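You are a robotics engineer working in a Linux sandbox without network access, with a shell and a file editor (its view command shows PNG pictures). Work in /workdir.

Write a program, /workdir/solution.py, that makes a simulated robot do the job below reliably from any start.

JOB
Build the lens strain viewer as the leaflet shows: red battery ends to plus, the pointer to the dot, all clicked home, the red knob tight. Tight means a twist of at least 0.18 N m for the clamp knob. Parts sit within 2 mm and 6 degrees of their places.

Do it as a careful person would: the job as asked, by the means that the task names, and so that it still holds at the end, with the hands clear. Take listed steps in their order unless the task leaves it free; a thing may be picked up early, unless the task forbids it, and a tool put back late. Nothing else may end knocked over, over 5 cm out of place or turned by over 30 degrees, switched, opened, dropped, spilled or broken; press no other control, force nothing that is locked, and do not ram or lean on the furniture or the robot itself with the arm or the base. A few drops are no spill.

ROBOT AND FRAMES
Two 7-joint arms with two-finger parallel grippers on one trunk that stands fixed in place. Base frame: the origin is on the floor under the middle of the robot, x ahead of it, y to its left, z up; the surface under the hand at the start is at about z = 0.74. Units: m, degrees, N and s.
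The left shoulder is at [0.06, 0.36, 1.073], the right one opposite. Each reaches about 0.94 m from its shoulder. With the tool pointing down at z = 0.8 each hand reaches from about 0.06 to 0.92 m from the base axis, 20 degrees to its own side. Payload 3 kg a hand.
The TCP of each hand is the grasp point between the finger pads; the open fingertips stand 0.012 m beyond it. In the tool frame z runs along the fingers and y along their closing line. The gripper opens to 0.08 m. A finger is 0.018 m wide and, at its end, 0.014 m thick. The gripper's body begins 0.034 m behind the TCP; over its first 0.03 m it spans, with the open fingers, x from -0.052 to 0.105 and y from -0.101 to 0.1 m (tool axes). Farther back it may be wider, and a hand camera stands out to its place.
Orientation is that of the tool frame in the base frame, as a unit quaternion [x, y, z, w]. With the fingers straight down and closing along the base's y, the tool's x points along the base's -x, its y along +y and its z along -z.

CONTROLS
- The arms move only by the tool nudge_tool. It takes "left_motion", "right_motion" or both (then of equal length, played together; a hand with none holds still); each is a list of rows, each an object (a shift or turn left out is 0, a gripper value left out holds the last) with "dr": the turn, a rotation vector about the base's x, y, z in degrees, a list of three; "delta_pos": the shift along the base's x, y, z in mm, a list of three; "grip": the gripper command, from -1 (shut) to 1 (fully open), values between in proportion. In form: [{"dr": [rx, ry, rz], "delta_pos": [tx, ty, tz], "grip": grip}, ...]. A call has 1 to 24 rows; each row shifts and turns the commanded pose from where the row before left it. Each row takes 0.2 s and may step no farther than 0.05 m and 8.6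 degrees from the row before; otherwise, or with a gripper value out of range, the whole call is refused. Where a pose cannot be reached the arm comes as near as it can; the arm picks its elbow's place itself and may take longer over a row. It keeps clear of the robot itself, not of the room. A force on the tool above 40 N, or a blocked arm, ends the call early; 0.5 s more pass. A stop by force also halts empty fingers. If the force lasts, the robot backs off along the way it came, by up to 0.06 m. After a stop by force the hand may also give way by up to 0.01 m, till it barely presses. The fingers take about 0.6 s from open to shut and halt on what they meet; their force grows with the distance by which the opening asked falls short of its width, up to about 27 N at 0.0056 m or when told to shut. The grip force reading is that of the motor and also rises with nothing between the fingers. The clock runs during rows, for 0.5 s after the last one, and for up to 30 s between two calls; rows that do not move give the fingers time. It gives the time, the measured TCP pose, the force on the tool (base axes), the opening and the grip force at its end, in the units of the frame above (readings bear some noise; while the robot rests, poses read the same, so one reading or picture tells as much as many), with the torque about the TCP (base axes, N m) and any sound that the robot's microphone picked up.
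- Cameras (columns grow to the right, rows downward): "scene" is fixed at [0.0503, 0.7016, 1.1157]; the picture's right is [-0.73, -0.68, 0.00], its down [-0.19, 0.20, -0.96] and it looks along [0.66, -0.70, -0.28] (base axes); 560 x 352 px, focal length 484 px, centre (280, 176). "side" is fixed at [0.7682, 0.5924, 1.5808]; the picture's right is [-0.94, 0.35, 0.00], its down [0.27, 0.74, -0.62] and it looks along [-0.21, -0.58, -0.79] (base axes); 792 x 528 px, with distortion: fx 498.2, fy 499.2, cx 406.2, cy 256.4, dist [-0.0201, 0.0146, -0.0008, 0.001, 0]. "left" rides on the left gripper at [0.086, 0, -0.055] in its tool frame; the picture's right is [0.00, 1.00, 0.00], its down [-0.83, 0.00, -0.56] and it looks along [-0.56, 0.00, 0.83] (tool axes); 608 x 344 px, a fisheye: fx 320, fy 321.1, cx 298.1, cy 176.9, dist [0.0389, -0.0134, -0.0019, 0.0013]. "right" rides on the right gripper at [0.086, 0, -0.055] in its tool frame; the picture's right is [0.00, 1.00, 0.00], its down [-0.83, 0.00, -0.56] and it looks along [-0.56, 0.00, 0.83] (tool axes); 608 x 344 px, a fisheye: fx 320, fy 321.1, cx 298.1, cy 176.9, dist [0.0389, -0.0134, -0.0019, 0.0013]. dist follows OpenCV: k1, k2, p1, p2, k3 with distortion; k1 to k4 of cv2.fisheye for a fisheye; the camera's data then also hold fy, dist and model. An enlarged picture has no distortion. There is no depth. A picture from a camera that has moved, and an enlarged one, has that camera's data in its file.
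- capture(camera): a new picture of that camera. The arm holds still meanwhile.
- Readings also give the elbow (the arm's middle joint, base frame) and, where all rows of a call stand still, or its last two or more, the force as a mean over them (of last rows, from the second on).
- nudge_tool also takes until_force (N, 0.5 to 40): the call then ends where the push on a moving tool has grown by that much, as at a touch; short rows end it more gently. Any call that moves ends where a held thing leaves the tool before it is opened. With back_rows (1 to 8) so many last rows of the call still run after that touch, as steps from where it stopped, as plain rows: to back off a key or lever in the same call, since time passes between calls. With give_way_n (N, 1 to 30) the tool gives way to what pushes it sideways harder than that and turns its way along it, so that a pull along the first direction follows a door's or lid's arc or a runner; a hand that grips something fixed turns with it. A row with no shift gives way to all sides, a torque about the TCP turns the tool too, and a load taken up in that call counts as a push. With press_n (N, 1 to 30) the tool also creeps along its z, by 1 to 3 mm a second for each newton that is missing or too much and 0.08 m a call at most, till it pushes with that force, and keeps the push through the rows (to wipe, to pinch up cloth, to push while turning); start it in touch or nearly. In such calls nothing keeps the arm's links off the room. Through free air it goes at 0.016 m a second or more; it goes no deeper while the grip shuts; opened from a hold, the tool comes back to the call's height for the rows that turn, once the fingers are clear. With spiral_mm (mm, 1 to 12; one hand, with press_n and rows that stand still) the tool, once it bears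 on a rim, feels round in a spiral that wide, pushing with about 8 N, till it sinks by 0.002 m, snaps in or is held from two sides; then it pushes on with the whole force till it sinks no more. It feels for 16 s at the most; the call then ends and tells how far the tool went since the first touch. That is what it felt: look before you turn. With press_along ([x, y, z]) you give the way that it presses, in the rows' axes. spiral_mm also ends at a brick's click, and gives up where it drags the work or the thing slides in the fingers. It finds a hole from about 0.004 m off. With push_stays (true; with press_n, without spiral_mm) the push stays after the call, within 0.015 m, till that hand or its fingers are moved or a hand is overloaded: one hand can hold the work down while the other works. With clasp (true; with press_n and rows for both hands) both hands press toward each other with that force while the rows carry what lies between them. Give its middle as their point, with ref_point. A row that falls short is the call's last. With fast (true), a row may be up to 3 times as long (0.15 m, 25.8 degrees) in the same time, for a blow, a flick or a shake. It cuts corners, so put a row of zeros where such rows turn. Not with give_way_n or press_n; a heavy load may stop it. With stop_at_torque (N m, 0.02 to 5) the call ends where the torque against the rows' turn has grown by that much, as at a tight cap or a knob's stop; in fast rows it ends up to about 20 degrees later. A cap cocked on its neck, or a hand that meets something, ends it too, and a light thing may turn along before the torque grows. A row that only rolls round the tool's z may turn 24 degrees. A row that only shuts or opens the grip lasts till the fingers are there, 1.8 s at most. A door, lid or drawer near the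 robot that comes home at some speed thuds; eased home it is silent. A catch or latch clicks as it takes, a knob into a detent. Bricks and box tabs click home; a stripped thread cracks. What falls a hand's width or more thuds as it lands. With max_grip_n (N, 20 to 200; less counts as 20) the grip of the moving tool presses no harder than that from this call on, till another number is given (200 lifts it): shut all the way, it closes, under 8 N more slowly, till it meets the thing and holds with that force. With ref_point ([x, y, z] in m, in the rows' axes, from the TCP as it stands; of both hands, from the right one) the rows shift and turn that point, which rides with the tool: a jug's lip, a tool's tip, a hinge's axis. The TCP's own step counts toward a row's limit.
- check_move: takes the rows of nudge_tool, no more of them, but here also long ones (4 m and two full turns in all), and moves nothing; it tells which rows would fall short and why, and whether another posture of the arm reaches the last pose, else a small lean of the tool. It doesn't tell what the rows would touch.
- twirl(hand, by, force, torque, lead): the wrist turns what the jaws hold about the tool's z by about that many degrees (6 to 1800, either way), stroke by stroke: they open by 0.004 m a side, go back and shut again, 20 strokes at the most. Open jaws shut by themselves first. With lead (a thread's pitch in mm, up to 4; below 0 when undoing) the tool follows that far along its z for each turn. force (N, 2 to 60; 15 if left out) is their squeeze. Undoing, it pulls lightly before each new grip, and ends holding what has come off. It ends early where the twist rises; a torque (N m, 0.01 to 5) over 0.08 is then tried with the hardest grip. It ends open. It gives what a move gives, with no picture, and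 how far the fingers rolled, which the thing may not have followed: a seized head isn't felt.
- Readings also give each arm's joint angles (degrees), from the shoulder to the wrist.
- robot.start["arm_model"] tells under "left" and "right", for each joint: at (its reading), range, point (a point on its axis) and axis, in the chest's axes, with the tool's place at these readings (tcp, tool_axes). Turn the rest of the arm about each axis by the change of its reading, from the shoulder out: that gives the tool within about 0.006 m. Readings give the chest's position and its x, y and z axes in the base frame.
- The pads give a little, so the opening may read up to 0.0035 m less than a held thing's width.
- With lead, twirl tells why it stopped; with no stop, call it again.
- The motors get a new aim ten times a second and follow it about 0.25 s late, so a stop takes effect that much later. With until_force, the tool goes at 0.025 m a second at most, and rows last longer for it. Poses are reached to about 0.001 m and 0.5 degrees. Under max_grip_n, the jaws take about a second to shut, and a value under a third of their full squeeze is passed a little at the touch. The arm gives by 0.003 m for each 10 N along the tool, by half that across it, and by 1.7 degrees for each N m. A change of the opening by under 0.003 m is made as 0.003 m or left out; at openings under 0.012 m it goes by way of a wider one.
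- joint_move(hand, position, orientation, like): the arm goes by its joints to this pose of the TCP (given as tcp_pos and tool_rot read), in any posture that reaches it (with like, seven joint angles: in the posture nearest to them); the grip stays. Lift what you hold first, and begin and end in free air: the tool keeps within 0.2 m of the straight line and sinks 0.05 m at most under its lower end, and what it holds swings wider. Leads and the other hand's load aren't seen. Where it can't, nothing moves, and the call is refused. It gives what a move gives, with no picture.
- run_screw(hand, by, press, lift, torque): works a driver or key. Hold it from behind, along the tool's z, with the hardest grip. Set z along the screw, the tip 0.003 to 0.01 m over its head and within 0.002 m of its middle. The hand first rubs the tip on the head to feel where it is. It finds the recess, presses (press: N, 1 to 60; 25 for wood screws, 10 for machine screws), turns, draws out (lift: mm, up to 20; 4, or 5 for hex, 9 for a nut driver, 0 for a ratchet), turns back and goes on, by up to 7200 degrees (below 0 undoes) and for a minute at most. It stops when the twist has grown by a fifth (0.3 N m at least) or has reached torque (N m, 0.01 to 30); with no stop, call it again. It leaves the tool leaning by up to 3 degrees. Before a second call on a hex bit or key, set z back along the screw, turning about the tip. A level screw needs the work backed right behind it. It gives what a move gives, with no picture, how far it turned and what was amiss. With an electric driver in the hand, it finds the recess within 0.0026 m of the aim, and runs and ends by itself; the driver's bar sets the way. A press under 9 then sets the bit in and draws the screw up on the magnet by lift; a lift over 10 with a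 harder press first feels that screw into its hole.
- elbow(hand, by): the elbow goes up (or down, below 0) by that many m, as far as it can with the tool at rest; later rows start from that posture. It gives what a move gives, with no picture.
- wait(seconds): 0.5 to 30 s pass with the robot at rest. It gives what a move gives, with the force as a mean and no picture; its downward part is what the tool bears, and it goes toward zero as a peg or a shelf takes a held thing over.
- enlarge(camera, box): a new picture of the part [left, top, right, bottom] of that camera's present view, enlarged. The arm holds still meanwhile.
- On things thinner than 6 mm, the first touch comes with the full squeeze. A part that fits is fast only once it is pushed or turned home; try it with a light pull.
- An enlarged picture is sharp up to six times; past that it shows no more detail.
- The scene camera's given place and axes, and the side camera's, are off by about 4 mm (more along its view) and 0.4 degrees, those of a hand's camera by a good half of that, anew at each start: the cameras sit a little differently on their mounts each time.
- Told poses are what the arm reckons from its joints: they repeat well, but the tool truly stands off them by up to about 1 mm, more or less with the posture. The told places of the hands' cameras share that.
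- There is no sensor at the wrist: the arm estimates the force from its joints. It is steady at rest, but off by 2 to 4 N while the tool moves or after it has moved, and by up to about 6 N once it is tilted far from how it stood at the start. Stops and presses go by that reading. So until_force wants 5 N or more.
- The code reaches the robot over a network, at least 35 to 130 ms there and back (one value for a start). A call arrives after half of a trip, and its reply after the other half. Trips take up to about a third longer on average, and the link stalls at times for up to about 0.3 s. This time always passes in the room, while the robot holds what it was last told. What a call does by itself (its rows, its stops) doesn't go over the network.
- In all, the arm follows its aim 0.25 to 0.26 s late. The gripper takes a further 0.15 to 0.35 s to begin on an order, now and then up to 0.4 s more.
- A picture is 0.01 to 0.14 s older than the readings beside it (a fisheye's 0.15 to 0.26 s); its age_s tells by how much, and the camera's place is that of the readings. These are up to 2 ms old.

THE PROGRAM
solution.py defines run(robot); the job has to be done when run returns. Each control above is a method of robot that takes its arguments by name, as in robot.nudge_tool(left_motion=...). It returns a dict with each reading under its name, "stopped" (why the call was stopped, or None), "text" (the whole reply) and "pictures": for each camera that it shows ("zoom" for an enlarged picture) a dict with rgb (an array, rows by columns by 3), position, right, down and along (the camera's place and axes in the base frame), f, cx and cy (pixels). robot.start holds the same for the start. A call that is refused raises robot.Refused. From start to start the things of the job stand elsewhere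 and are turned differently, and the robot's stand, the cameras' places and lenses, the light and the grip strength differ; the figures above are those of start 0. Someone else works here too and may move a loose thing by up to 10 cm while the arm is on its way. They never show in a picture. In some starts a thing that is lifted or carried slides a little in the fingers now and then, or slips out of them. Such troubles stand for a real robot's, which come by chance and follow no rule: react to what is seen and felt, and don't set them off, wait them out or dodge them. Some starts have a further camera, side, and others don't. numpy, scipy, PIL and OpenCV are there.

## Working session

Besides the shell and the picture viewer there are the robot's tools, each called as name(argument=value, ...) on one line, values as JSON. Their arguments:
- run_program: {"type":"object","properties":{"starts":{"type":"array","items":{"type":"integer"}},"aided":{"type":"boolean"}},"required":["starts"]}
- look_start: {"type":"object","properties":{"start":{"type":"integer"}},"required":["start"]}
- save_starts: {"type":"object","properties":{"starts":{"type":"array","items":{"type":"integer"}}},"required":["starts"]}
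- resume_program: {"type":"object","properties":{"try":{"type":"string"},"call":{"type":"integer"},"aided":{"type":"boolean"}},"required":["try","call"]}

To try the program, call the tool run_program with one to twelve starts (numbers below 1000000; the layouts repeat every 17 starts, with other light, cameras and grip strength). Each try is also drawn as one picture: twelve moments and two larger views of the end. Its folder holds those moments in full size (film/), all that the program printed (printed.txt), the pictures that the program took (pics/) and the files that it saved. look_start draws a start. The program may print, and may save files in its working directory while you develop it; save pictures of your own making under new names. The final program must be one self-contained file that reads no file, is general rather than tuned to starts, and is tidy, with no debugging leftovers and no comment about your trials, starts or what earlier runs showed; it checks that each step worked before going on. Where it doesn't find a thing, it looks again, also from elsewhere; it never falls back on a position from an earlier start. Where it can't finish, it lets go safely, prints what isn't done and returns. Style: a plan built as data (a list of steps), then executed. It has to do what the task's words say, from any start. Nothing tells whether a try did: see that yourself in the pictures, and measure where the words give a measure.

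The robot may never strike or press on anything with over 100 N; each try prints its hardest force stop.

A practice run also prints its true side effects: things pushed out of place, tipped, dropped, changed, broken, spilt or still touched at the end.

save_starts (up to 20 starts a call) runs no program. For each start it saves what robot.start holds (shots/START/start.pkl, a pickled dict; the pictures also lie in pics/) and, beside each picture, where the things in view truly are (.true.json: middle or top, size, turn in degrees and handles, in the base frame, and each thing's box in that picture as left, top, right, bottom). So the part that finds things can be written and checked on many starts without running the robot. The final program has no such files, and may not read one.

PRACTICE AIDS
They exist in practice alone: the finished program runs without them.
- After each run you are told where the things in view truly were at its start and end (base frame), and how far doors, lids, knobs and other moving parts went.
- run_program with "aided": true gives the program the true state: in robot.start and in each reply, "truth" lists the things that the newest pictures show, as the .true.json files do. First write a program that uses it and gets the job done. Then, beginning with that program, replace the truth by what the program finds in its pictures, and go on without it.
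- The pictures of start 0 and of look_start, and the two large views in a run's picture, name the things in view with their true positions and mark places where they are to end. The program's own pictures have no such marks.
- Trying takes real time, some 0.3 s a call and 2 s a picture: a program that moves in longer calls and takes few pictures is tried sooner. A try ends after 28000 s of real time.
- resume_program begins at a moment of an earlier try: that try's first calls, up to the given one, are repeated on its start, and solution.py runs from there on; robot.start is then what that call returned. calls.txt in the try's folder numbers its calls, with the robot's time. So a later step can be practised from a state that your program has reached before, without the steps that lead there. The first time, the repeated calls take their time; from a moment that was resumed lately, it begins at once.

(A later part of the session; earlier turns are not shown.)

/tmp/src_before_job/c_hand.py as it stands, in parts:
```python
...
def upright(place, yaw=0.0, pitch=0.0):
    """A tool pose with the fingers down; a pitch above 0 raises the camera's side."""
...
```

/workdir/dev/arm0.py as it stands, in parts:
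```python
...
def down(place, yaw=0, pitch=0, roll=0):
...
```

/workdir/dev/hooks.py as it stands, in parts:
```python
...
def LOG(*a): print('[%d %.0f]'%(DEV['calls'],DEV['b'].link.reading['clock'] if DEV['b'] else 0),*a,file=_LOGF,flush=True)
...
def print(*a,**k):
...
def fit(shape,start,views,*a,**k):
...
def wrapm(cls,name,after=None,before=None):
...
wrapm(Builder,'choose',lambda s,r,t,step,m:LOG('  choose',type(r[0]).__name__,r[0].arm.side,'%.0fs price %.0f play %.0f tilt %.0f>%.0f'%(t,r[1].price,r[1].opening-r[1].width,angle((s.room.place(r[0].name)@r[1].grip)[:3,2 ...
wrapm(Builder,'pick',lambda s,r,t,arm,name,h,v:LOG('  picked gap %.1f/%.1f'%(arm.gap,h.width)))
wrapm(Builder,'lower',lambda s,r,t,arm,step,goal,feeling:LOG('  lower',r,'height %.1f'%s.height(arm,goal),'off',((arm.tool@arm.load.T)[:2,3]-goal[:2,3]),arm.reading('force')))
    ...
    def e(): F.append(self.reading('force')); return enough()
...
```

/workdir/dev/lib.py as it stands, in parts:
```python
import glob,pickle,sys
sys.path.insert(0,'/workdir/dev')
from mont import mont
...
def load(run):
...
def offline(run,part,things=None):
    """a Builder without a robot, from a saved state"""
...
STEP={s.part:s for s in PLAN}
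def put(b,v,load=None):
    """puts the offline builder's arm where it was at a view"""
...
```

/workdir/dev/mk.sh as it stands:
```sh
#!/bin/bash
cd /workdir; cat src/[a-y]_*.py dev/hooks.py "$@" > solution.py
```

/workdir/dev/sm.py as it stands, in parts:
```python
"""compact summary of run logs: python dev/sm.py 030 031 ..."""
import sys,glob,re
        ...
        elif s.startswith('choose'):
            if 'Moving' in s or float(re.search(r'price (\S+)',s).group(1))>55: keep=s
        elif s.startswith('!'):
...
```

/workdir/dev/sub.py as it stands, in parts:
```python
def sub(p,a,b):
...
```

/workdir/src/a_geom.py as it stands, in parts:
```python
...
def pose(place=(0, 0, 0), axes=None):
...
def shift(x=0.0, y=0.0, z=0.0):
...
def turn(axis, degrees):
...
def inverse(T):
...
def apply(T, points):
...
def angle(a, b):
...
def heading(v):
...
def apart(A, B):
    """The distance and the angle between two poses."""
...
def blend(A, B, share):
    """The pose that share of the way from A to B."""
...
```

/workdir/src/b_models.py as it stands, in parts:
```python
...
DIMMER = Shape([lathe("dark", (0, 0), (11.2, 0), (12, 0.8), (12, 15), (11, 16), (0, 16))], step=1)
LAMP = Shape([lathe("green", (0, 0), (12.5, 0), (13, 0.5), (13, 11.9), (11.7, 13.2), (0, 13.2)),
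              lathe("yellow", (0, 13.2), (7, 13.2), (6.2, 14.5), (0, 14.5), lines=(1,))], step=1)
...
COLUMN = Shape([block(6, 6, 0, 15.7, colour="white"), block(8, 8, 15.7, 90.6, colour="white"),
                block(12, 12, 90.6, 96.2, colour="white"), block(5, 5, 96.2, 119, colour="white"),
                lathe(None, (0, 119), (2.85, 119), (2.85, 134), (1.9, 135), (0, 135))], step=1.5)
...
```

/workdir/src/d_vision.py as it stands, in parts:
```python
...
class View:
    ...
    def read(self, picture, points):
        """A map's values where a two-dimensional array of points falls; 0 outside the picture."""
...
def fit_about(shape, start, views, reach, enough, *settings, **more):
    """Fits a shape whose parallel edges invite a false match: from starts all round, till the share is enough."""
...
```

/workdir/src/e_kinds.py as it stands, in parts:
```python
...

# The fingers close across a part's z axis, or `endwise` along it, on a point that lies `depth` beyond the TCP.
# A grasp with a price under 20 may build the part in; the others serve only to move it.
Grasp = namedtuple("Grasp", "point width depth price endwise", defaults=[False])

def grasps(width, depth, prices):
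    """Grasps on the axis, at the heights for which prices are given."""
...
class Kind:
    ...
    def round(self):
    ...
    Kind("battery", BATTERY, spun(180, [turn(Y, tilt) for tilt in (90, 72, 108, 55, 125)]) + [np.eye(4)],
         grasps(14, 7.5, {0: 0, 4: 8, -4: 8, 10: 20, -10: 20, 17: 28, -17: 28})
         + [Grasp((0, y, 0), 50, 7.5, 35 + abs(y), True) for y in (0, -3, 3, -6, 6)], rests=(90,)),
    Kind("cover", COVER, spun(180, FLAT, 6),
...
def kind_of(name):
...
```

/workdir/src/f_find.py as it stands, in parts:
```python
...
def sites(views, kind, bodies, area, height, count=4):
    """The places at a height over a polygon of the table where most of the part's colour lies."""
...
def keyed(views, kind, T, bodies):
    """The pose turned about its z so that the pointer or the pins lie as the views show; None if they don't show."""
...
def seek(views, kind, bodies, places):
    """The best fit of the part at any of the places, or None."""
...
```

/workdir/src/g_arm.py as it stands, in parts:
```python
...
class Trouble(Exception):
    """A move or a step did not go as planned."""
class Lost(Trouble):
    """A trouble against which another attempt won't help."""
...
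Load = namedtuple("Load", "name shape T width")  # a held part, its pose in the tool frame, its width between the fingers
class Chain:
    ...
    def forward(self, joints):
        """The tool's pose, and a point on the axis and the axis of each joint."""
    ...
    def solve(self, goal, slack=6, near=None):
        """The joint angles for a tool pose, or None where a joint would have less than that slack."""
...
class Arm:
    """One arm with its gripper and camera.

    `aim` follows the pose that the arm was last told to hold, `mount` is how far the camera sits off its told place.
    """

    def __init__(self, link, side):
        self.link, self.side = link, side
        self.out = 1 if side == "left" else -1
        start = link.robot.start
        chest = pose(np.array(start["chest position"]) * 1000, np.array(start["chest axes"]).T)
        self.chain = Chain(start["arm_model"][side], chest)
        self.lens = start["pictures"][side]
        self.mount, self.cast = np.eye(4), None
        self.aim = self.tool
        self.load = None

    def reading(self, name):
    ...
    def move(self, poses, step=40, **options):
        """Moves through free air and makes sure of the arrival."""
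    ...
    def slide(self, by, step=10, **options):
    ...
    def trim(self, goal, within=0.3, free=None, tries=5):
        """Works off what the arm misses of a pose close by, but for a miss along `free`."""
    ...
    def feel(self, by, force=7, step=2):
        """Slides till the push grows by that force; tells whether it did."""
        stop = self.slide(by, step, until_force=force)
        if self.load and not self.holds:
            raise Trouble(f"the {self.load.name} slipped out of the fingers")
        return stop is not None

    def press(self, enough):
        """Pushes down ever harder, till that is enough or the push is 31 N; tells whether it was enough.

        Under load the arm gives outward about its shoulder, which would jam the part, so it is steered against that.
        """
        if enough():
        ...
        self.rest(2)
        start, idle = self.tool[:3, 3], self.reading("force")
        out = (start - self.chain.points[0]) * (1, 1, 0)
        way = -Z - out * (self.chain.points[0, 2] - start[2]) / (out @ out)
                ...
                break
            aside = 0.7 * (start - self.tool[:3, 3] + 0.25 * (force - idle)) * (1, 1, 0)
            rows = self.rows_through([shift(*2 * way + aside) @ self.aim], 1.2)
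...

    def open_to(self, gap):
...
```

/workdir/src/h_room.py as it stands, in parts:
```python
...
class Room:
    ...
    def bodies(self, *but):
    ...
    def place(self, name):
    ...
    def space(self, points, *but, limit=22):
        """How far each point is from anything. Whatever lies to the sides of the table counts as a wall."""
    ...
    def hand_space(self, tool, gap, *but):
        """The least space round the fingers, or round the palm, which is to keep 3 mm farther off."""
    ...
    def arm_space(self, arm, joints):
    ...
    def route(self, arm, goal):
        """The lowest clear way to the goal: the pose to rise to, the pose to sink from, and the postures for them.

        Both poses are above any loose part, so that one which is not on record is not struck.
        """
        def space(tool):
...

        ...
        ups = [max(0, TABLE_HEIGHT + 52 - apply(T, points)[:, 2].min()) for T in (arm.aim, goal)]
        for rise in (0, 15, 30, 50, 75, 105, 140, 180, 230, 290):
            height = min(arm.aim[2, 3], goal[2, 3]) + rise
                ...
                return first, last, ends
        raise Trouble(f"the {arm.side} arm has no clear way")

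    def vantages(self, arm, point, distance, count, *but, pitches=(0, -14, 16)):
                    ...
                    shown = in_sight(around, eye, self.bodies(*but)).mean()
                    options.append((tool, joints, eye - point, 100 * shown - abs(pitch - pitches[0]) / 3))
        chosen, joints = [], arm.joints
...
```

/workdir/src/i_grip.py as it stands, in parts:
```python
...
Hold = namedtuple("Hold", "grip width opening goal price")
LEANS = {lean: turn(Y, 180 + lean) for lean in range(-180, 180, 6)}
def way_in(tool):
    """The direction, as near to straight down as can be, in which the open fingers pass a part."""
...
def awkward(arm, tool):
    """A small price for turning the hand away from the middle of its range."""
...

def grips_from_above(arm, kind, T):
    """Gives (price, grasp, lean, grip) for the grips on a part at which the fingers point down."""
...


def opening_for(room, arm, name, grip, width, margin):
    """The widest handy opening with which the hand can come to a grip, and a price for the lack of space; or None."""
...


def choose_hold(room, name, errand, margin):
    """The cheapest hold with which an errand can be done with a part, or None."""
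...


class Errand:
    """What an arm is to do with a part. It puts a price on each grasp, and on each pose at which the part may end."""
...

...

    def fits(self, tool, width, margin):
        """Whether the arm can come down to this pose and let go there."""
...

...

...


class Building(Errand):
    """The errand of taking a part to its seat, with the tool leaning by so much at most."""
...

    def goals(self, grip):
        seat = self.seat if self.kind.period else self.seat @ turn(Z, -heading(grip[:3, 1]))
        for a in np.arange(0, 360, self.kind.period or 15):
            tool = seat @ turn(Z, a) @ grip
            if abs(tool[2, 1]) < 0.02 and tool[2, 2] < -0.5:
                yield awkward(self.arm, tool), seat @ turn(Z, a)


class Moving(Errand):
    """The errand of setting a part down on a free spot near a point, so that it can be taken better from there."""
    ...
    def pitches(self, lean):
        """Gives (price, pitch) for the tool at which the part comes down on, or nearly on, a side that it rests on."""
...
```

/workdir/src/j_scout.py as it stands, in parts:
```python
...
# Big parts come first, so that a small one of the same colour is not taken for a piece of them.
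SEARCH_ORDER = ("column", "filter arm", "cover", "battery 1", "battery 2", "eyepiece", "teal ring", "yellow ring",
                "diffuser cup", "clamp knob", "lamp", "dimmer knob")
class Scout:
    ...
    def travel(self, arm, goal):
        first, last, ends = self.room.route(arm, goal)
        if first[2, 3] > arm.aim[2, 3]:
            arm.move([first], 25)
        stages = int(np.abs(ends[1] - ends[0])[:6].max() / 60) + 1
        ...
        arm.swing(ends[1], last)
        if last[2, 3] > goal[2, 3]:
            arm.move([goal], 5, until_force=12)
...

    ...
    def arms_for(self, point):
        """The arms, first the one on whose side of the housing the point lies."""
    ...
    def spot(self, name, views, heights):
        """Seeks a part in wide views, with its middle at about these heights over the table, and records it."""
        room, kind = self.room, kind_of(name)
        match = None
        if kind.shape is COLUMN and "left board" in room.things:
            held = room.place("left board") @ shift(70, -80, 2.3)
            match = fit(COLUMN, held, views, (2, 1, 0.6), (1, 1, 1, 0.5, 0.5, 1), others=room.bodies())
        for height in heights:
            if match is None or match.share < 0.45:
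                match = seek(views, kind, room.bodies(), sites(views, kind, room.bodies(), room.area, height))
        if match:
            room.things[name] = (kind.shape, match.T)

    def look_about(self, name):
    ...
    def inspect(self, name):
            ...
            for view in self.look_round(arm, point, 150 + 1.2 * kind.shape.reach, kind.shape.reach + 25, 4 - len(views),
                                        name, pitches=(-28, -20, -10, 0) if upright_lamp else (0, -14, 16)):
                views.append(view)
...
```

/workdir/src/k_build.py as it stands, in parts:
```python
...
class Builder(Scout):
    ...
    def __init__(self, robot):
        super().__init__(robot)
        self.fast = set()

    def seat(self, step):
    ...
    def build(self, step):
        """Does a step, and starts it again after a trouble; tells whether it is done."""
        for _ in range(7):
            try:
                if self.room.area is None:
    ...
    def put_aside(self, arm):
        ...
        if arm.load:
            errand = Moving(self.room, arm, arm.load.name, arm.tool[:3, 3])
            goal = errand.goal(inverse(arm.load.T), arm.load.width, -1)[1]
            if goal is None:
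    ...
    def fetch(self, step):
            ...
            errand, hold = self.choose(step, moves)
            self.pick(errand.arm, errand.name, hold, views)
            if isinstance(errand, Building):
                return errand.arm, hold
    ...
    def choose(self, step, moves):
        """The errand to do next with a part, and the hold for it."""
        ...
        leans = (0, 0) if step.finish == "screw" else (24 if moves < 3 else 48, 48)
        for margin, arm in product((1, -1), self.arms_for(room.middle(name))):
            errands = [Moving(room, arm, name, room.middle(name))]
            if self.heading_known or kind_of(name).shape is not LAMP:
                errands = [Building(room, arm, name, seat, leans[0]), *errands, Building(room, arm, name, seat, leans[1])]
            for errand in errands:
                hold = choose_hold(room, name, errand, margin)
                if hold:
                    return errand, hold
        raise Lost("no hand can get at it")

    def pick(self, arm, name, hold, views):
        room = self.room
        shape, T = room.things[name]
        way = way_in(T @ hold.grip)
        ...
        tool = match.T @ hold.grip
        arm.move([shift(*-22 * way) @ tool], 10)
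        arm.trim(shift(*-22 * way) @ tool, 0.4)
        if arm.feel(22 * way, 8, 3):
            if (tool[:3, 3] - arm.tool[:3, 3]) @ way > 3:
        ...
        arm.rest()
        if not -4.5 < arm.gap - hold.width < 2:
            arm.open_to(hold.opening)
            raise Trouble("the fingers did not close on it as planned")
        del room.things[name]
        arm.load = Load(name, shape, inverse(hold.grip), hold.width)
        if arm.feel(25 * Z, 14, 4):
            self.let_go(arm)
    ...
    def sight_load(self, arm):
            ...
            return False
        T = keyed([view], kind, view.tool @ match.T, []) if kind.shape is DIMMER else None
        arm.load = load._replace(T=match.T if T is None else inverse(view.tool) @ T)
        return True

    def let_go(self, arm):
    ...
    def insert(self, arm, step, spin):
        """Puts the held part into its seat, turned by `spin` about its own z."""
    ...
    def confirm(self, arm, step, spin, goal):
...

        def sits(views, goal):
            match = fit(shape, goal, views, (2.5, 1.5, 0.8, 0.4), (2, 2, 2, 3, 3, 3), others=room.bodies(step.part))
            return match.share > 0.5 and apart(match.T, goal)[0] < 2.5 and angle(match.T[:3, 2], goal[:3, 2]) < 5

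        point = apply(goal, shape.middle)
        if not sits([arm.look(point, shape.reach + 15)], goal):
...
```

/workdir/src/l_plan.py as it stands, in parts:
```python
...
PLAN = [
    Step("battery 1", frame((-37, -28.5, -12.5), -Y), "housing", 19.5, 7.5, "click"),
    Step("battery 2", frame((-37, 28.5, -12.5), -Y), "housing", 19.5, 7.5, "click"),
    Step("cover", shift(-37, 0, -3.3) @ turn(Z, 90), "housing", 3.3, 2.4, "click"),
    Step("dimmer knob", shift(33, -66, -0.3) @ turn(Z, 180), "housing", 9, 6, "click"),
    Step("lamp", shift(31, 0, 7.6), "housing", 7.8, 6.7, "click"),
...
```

View /workdir/pics/a.png

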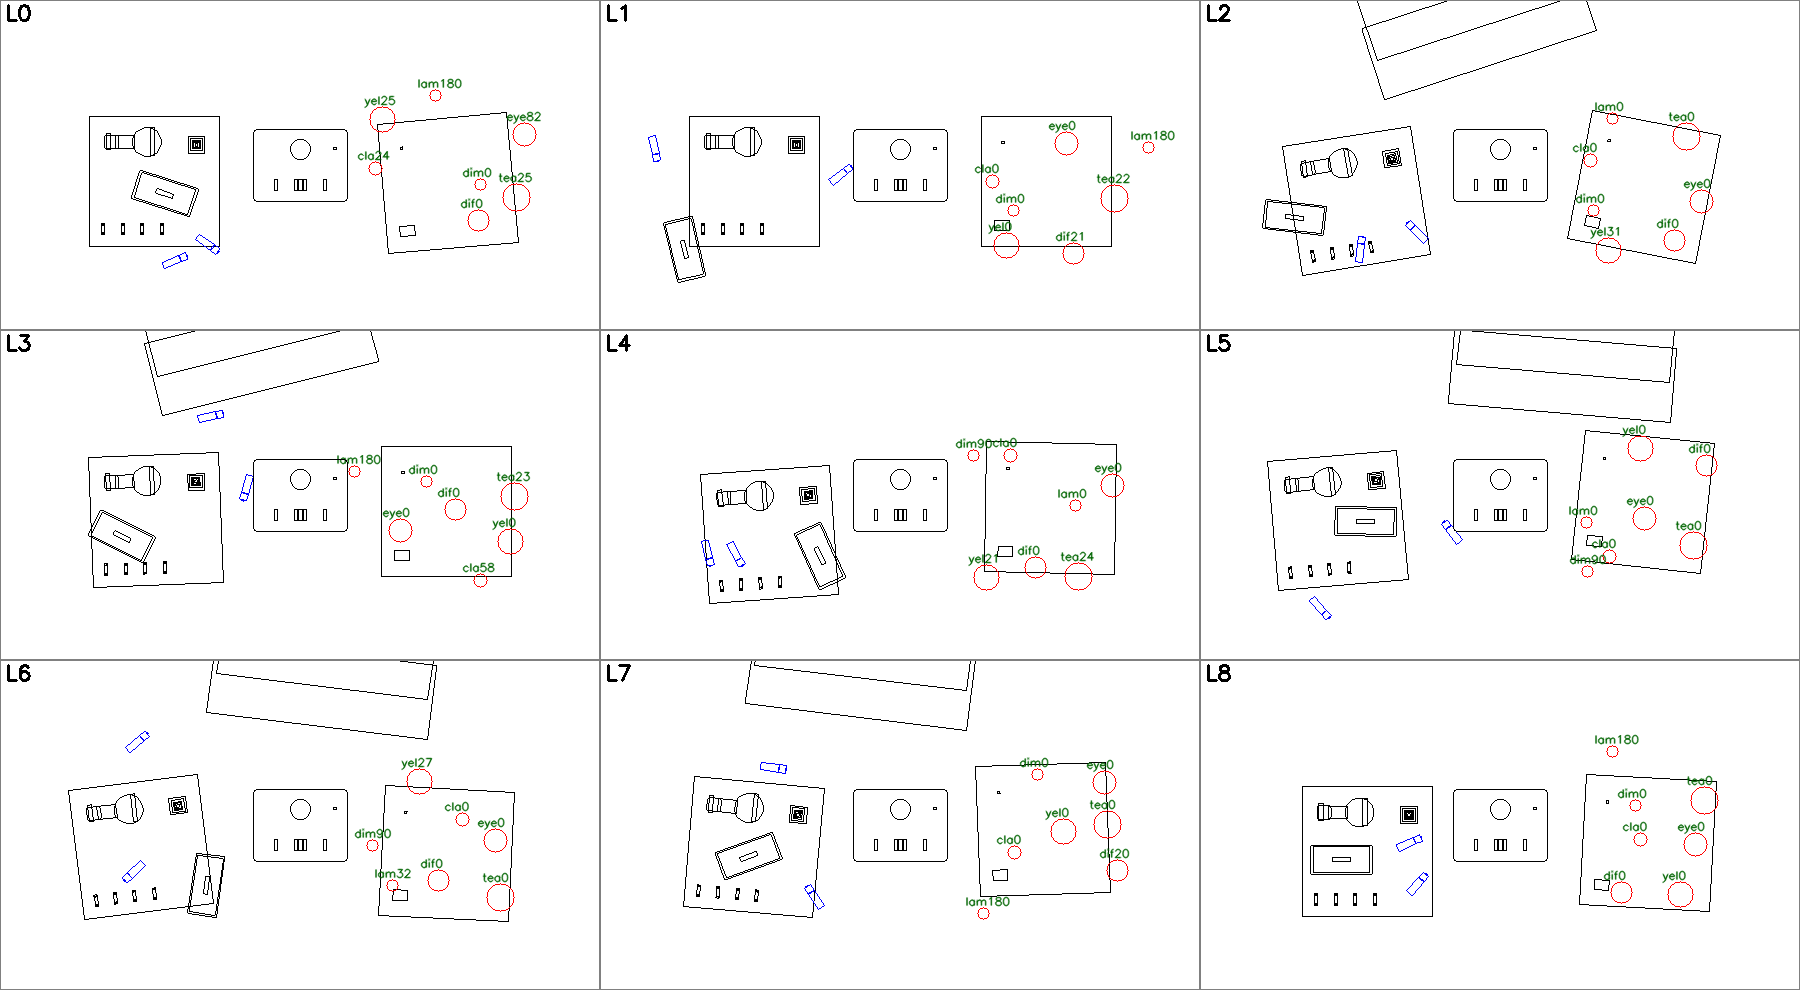

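View /workdir/pics/b.png

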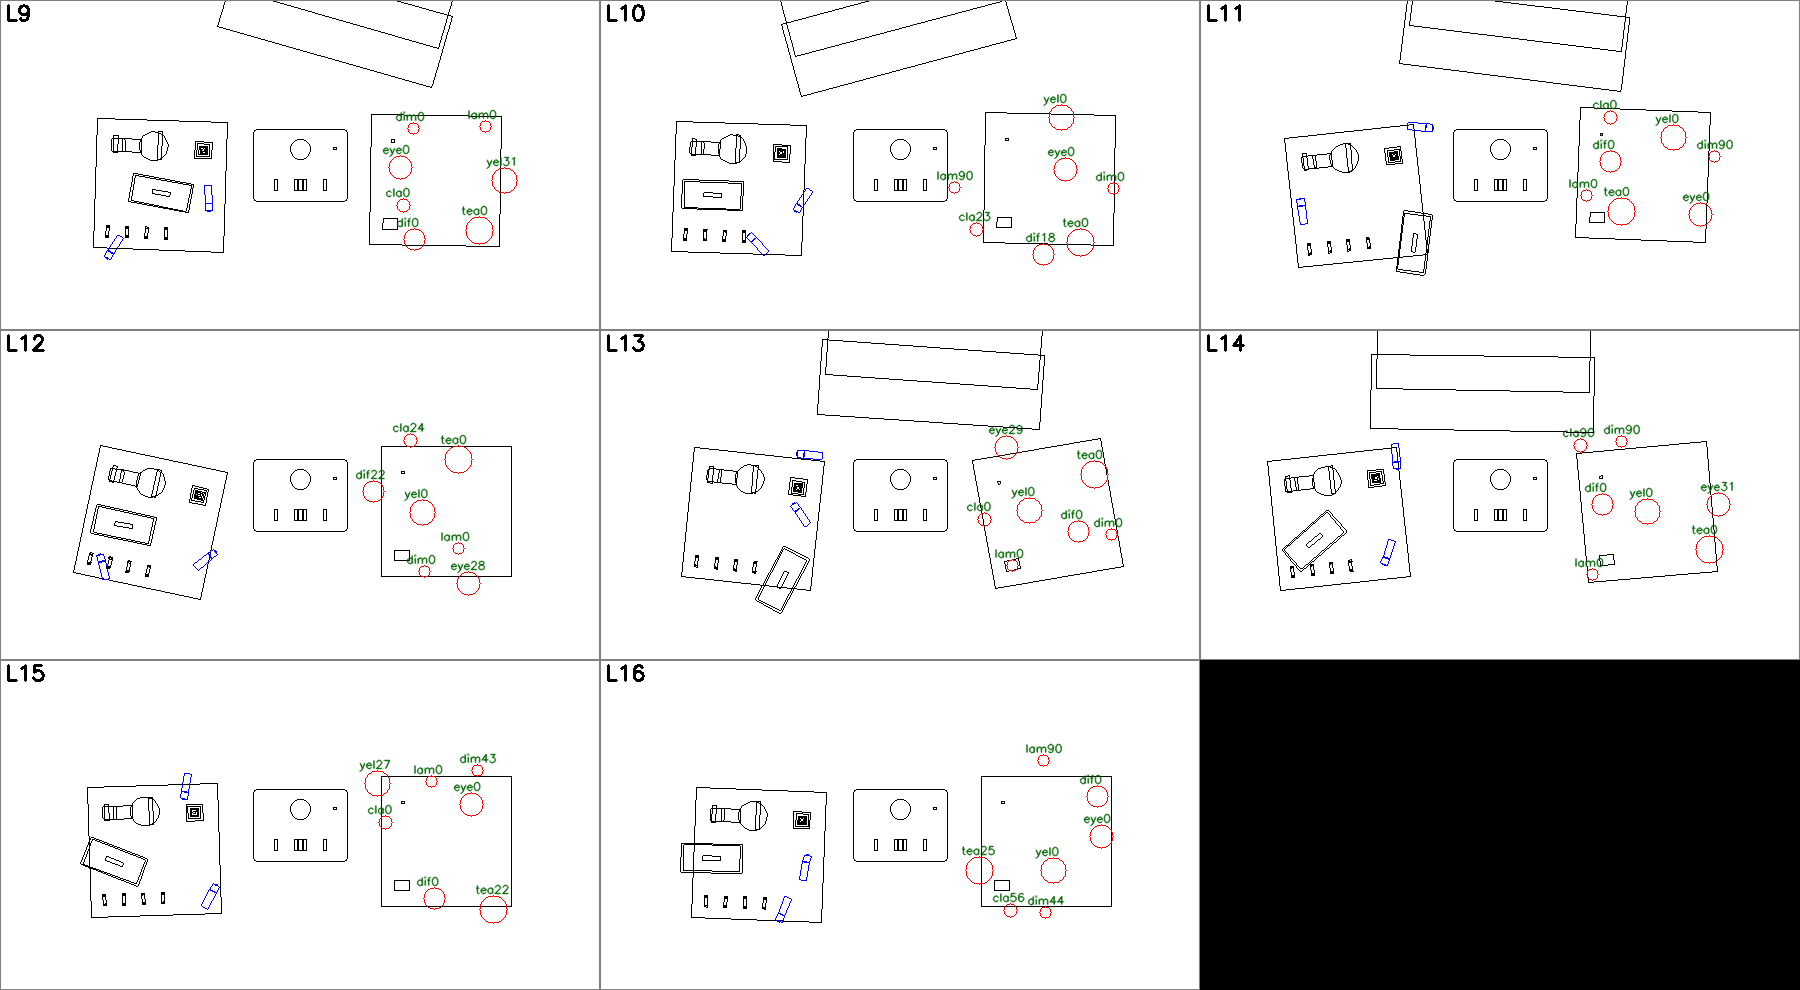

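```bash
cd /workdir && cp -r src dev/old/src_033 && python - <<'E'
import sys; sys.path.insert(0,'dev')
from sub import sub
# --- kinds: no endwise
sub('src/e_kinds.py','''# The fingers close across a part's z axis, or `endwise` along it, on a point that lies `depth` beyond the TCP.
# A grasp with a price under 20 may build the part in; the others serve only to move it.
Grasp = namedtuple("Grasp", "point width depth price endwise", defaults=[False])''','''# The fingers close across a part's z axis, on a point that lies `depth` beyond the TCP.
# A grasp with a price under 20 may build the part in; the others serve only to move it.
Grasp = namedtuple("Grasp", "point width depth price")''')
sub('src/e_kinds.py','''         grasps(14, 7.5, {0: 0, 4: 8, -4: 8, 10: 20, -10: 20, 17: 28, -17: 28})
         + [Grasp((0, y, 0), 50, 7.5, 35 + abs(y), True) for y in (0, -3, 3, -6, 6)], rests=(90,)),''','''         grasps(14, 7.5, {0: 0, 4: 8, -4: 8, 10: 20, -10: 20, 17: 28, -17: 28}), rests=(90,)),''')
s=open('src/i_grip.py').read()
a=s.index('def grips_from_above'); b=s.index('def opening_for')
s=s[:a]+'''def true_grips(kind, T):
    """Gives (price, grasp, lean, grip) for the grips across a part's axis at which the fingers point down."""
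    level = turn(Z, heading(T[2, :2]) if kind.round and np.hypot(*T[2, :2]) > 0.06 else 0)
    for spin, (lean, leaning) in product(np.arange(0, 360, kind.spin), LEANS.items()):
        axes = level @ turn(Z, spin) @ leaning
        tool = T @ axes
        if tool[2, 2] < -0.55 and abs(tool[2, 1]) < 0.45:
            price = 0.2 * angle(tool[:3, 2], -Z) + 40 * abs(tool[2, 1])
            for grasp, (back, more) in product(kind.grasps, ((0, 0), (1.5, 7), (3, 18))):
                grip = pose(apply(level, grasp.point) - (grasp.depth + back) * axes[:3, 2], axes[:3, :3])
                yield price + grasp.price + more, grasp, lean, grip


def rough_grips(shape, T):
    """Gives (price, width, grip) for grips on a part from any side, where the fingers meet it on nearly opposite points."""
    middle, points = apply(T, shape.middle), apply(T, shape.points)
    for yaw, pitch, aside, depth in product(range(0, 360, 8), (0, 20, -20, 40), (0, 3, -3, 6, -6), (5, 8)):
        tool = upright(middle, yaw, pitch) @ shift(aside, 0, -depth)
        between = apply(inverse(tool), points)
        between = between[(np.abs(between[:, 0]) < 9) & (np.abs(between[:, 2] - 3) < 9)]
        if len(between) > 20 and np.ptp(between[:, 1]) < 72:
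            low, high = between[:, 1].min(), between[:, 1].max()
            left, right = (between[np.abs(between[:, 1] - end) < 0.7].mean(0) for end in (low, high))
            price = 0.3 * abs(pitch) + 3 * abs(aside) + 2 * (depth - 5) + angle(right - left, Y)
            yield price, high - low, inverse(T) @ tool @ shift(y=(low + high) / 2)


'''+s[b:]
a=s.index('def choose_hold'); b=s.index('class Errand')
s=s[:a]+'''def choose_hold(errand, margin, tried):
    """The cheapest hold with which an errand can be done, or None. Tool poses that were tried before cost more."""
    room, arm, name = errand.room, errand.arm, errand.name

    def extra(tool):
        return awkward(arm, tool) + 30 * sum(d < 12 and a < 14 for d, a in (apart(tool, other) for other in tried))

    options = [(price + extra(room.place(name) @ grip), width, grip) for price, width, grip in errand.grips() if price < np.inf]
    best = Hold(None, None, None, None, np.inf)
    for price, width, grip in sorted(options, key=lambda option: option[0]):
        if price >= best.price:
            break
        way = opening_for(room, arm, name, grip, width, margin)
        if way:
            opening, tight = way
            more, goal = errand.goal(grip, width, margin, best.price - price - tight)
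            if goal is not None:
                best = Hold(grip, width, opening, goal, price + tight + more)
    return best if best.price < np.inf else None


'''+s[b:]
open('src/i_grip.py','w').write(s)
sub('src/i_grip.py','''    def fits(self, tool, width, margin):''','''    def grips(self):
        """Gives (price, width, grip) for each grip that may serve."""
        for price, grasp, lean, grip in true_grips(self.kind, self.room.place(self.name)):
            yield price + self.price(grasp, lean), grasp.width, grip

    def fits(self, tool, width, margin):''')
sub('src/i_grip.py','''    def goals(self, grip):
        lean = 90 if abs(grip[2, 1]) > 0.7 else round(heading((-grip[2, 2], grip[2, 0])))
        for (price, pitch), yaw in product(self.pitches(lean), range(0, 360, 45)):
            T = upright((0, 0, 0), yaw, pitch) @ inverse(grip)
            low = np.r_[apply(T, self.kind.shape.middle)[:2], apply(T, self.kind.shape.points)[:, 2].min()]
            for rank, spot in enumerate(self.spots):
                yield price - self.price(None, lean) + 3 * rank + awkward(self.arm, T @ grip), shift(*spot - low) @ T
''','''    def attitudes(self, grip):
        """Gives (further price, pitch) for the tool as it sets the part down."""
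        lean = round(heading((-grip[2, 2], grip[2, 0])))
        return [(price - self.price(None, lean), pitch) for price, pitch in self.pitches(lean)]

    def goals(self, grip):
        for (price, pitch), yaw in product(self.attitudes(grip), range(0, 360, 45)):
            T = upright((0, 0, 0), yaw, pitch) @ inverse(grip)
            low = np.r_[apply(T, self.kind.shape.middle)[:2], apply(T, self.kind.shape.points)[:, 2].min()]
            for rank, spot in enumerate(self.spots):
                yield price + 3 * rank + awkward(self.arm, T @ grip), shift(*spot - low) @ T


class Freeing(Moving):
    """The errand of taking a hemmed-in part with whatever grip there is space for, and setting it down as it lay."""

    def grips(self):
        return rough_grips(self.kind.shape, self.room.place(self.name))

    def attitudes(self, grip):
        tool = self.room.place(self.name) @ grip if self.name in self.room.things else self.arm.tool
        return [(0, heading((-tool[2, 2], tool[2, 0])))]

    def leads_on(self, T):
        return True
''')
# --- builder
sub('src/k_build.py','''        self.fast = set()
''','''        self.fast, self.tried = set(), []
''')
sub('src/k_build.py','''        for _ in range(7):
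            try:''','''        self.tried = []
        for _ in range(8):
            try:''')
sub('src/k_build.py','''            errand = Moving(self.room, arm, arm.load.name, arm.tool[:3, 3])
''','''            errand = Freeing(self.room, arm, arm.load.name, arm.tool[:3, 3])
''')
sub('src/k_build.py','''            self.pick(errand.arm, errand.name, hold, views)
''','''            self.pick(errand, hold, views)
''')
sub('src/k_build.py','''        for margin, arm in product((1, -1), self.arms_for(room.middle(name))):
            errands = [Moving(room, arm, name, room.middle(name))]
            if self.heading_known or kind_of(name).shape is not LAMP:
                errands = [Building(room, arm, name, seat, leans[0]), *errands, Building(room, arm, name, seat, leans[1])]
            for errand in errands:
                hold = choose_hold(room, name, errand, margin)
                if hold:
                    return errand, hold
        raise Lost("no hand can get at it")

    def pick(self, arm, name, hold, views):
        room = self.room
''','''        for margin, arm in product((1, -0.3), self.arms_for(room.middle(name))):
            errands = [Moving(room, arm, name, room.middle(name))]
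            if self.heading_known or kind_of(name).shape is not LAMP:
                errands = [Building(room, arm, name, seat, leans[0]), *errands, Building(room, arm, name, seat, leans[1])]
            for errand in errands + [Freeing(room, arm, name, room.middle(name))]:
                hold = choose_hold(errand, margin, self.tried)
                if hold:
                    self.tried.append(room.place(name) @ hold.grip)
                    return errand, hold
        raise Trouble("no hand can get at it")

    def pick(self, errand, hold, views):
        room, arm, name = self.room, errand.arm, errand.name
''')
sub('src/k_build.py','''        arm.move([shift(*-22 * way) @ tool], 10)
        arm.trim(shift(*-22 * way) @ tool, 0.4)
        if arm.feel(22 * way, 8, 3):''','''        arm.trim(shift(*-40 * way) @ tool, 0.4)
        if arm.feel(40 * way, 8, 4):''')
sub('src/k_build.py','''        if not -4.5 < arm.gap - hold.width < 2:
            arm.open_to(hold.opening)
            raise Trouble("the fingers did not close on it as planned")
        del room.things[name]
        arm.load = Load(name, shape, inverse(hold.grip), hold.width)
''','''        if not (6 if isinstance(errand, Freeing) else hold.width - 4.5) < arm.gap < hold.width + 2:
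            arm.open_to(hold.opening)
            raise Trouble("the fingers did not close on it as planned")
        del room.things[name]
        arm.load = Load(name, shape, inverse(hold.grip), arm.gap + 0.7)
''')
sub('src/k_build.py','''        T = keyed([view], kind, view.tool @ match.T, []) if kind.shape is DIMMER else None
        arm.load = load._replace(T=match.T if T is None else inverse(view.tool) @ T)
''','''        T = keyed([view], kind, view.tool @ match.T, []) if kind.shape is DIMMER else None
        spin = 0 if T is None else heading((inverse(view.tool @ match.T) @ T)[:3, 0])
        arm.load = load._replace(T=match.T @ turn(Z, spin if abs(spin) > 3 else 0.3 * spin))
''')
sub('src/k_build.py','''        def sits(views, goal):
            match = fit(shape, goal, views, (2.5, 1.5, 0.8, 0.4), (2, 2, 2, 3, 3, 3), others=room.bodies(step.part))
            return match.share > 0.5 and apart(match.T, goal)[0] < 2.5 and angle(match.T[:3, 2], goal[:3, 2]) < 5
''','''        def sits(views, goal):
            match = fit(shape, goal, views, (2.5, 1.5, 0.8, 0.4), (2, 2, 2, 3, 3, 3), others=room.bodies(step.part))
            distance, tilt = (4, 9) if step.part in self.fast else (2.5, 5)
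            return match.share > 0.5 and apart(match.T, goal)[0] < distance and angle(match.T[:3, 2], goal[:3, 2]) < tilt
''')
# --- arm idle
sub('src/g_arm.py','''        stop = self.slide(by, step, until_force=force)
''','''        self.idle = self.reading("force")
        stop = self.slide(by, step, until_force=force)
''')
sub('src/g_arm.py','''        start, idle = self.tool[:3, 3], self.reading("force")
''','''        start = self.tool[:3, 3]
''')
sub('src/g_arm.py','''0.25 * (force - idle))''','''0.25 * (force - self.idle))''')
sub('src/g_arm.py','''        self.aim = self.tool
        self.load = None
''','''        self.aim, self.idle = self.tool, np.zeros(3)
        self.load = None
''')
sub('src/g_arm.py','''    `aim` follows the pose that the arm was last told to hold, `mount` is how far the camera sits off its told place.
''','''    `aim` follows the pose that the arm was last told to hold, `mount` is how far the camera sits off its told place,
    and `idle` is the force that the arm read before its last touch.
''')
# --- route
s=open('src/h_room.py').read()
a=s.index('        for rise in (0, 15'); b=s.index('        raise Trouble(f"the {arm.side} arm has no clear way")')
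s=s[:a]+'''        for inward, rise in product((0, 40), (0, 15, 30, 50, 75, 105, 140, 180, 230, 290)):
            height = min(arm.aim[2, 3], goal[2, 3]) + rise
            first, last = (shift(0, -inward * np.sign(T[1, 3]), max(up, height - T[2, 3])) @ T
                           for up, T in zip(ups, (arm.aim, goal)))
            ends = arm.chain.solve(first, -3, arm.joints), arm.chain.solve(last, 2)
            if ends[0] is None or ends[1] is None:
                continue
            count = int(max(np.abs(ends[1] - ends[0]).max() / 8, apart(first, last)[0] / 20)) + 2
            legs = [(last, goal), (first, arm.aim)] if inward else [(last, goal)]
            if all(space(arm.chain.forward(joints)[0]) > 12 and self.arm_space(arm, joints) > 0
                   for joints in np.linspace(*ends, count)) \\
                    and all(space(blend(high, low, share)) > min(3, space(low) - 0.5)
                            for high, low in legs for share in (0.25, 0.5, 0.75, 0.9)):
                return first, last, ends
'''+s[b:]
open('src/h_room.py','w').write(s)
sub('src/h_room.py','''        Both poses are above any loose part, so that one which is not on record is not struck.
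''','''        Both poses are above any loose part, so that one which is not on record is not struck. If need be, they also
        lie inward, away from a wall.
''')
sub('src/h_room.py','''abs(pitch - pitches[0]) / 3''','''(pitch - pitches[0]) ** 2 / 45''')
sub('src/j_scout.py','''        if first[2, 3] > arm.aim[2, 3]:
            arm.move([first], 25)''','''        if apart(first, arm.aim)[0] > 0.5:
            arm.move([first], 25)''')
sub('src/j_scout.py','''        if last[2, 3] > goal[2, 3]:''','''        if apart(last, goal)[0] > 0.5:''')
sub('src/j_scout.py','''pitches=(-28, -20, -10, 0) if''','''pitches=(-36, -28, -20, -5) if''')
sub('src/j_scout.py','''        match = None
        if kind.shape is COLUMN and "left board" in room.things:
            held = room.place("left board") @ shift(70, -80, 2.3)
            match = fit(COLUMN, held, views, (2, 1, 0.6), (1, 1, 1, 0.5, 0.5, 1), others=room.bodies())
        for height in heights:
            if match is None or match.share < 0.45:
                match = seek(views, kind, room.bodies(), sites(views, kind, room.bodies(), room.area, height))
        if match:
            room.things[name] = (kind.shape, match.T)
''','''        match = None
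        if kind.shape is COLUMN and "left board" in room.things:
            held = room.place("left board") @ shift(70, -80, 2.3)
            match = fit_about(COLUMN, held, views, 3, 0.6, (2, 1, 0.6), (2, 2, 1, 0.5, 0.5, 1), others=room.bodies())
        for height in heights:
            if match is None or match.share < 0.45:
                match = seek(views, kind, room.bodies(), sites(views, kind, room.bodies(), room.area, height)) or match
        if match:
            room.things[name] = (kind.shape, match.T)
''')
sub('src/j_scout.py','''        """Seeks a part in wide views, with its middle at about these heights over the table, and records it."""''','''        """Seeks a part in wide views, with its middle at about these heights over the table, and records it.

        The tall column counts as standing in its holder unless it is seen elsewhere, so that the arms keep off there.
        """''')
sub('dev/hooks.py','''wrapm(Builder,'pick',lambda s,r,t,arm,name,h,v:LOG('  picked gap %.1f/%.1f'%(arm.gap,h.width)))''','''wrapm(Builder,'pick',lambda s,r,t,e,h,v:LOG('  picked gap %.1f/%.1f'%(e.arm.gap,h.width)))''')
sub('dev/sm.py',"""if 'Moving' in s or""","""if 'Moving' in s or 'Freeing' in s or""")
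E
cat > /tmp/t.py <<'E'
import sys; sys.path.insert(0,'/workdir/dev')
from lib import *
import time
def show(b,step,moves=0):
    b.heading_known=True
    t=time.time()
    try: e,h=b.choose(step,moves)
    except Trouble as x: print(step.part,'TROUBLE',x,'%.0fs'%(time.time()-t)); return
    tool=b.room.place(e.name)@h.grip
    print(step.part,type(e).__name__,e.arm.side,'%.0fs price %.0f width %.1f play %.0f tilt %.0f yaw %.0f space %.1f'%(time.time()-t,h.price,h.width,h.opening-h.width,angle(tool[:3,2],-Z),heading(tool[:3,1]),b.room.hand_space(tool,h.opening,e.name)),h.goal[:3,3].round())
    return e,h
V=load('033_start54'); v=V[29]
b=offline('033_start54','battery 2',v.things)
print(heading(b.room.place('battery 2')[:3,2]))
for i in range(3): show(b,STEP['battery 2'])
b.tried=[]
for p in PLAN[2:]: show(b,p)
V=load('033_start51'); v=V[-1]
b=offline('033_start51','teal ring',v.things); arm=put(b,v); e,h=show(b,STEP['teal ring']); T=b.room.place('teal ring')@h.grip
b.link.reading['right_finger_gap']=h.opening/1000
f,l,_=b.room.route(e.arm,shift(*-40*way_in(T))@T); print(arm.aim[:3,3],f[:3,3],l[:3,3],T[:3,3],b.room.area.min(0))
E
python /tmp/t.py
```

```text
164.57740413680182
battery 2 Freeing left 10s price 22 width 50.6 play 18 tilt 0 yaw 178 space 1.3 [680. 419. 747.]
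battery 2 Freeing left 13s price 52 width 50.6 play 18 tilt 0 yaw 178 space 1.3 [680. 419. 747.]
battery 2 Freeing left 15s price 82 width 50.6 play 18 tilt 0 yaw 178 space 1.3 [680. 419. 747.]
cover Building left 0s price 5 width 8.0 play 18 tilt 2 yaw -27 space 5.6 [492.  55. 775.]
dimmer knob Building right 1s price 6 width 24.0 play 18 tilt 1 yaw 135 space 2.4 [562. -11. 778.]
lamp Freeing right 5s price 10 width 26.1 play 18 tilt 0 yaw -174 space 2.6 [ 700. -141.  755.]
diffuser cup Building right 0s price 0 width 46.0 play 18 tilt 0 yaw 130 space 9.6 [560.  55. 778.]
teal ring Building right 0s price 6 width 55.0 play 18 tilt 24 yaw -178 space 2.7 [560.  55. 797.]
column Building left 0s price 3 width 10.0 play 18 tilt 0 yaw 3 space 19.0 [560. 123. 762.]
filter arm Building left 0s price 3 width 25.2 play 18 tilt 0 yaw 3 space 10.9 [560. 123. 858.]
clamp knob Moving right 4s price 55 width 28.0 play 18 tilt 17 yaw 96 space 1.6 [ 459. -440.  741.]
yellow ring Building right 1s price 0 width 52.0 play 18 tilt 1 yaw 129 space 9.0 [560.  55. 860.]
eyepiece Building right 0s price 1 width 48.0 play 18 tilt 1 yaw 135 space 11.3 [560.  55. 872.]
teal ring Building right 0s price 7 width 55.0 play 18 tilt 25 yaw -174 space 3.3 [709.   5. 797.]
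[ 601.2 -403.6  853.9] [ 601.2 -363.6  853.9] [ 617.45 -373.3   806.69] [ 617.45 -413.3   764.01] [ 450.68 -590.47]
```

```bash
cd /workdir && dev/mk.sh && python -c "import ast;ast.parse(open('solution.py').read())"
```

```text
(no output)
```

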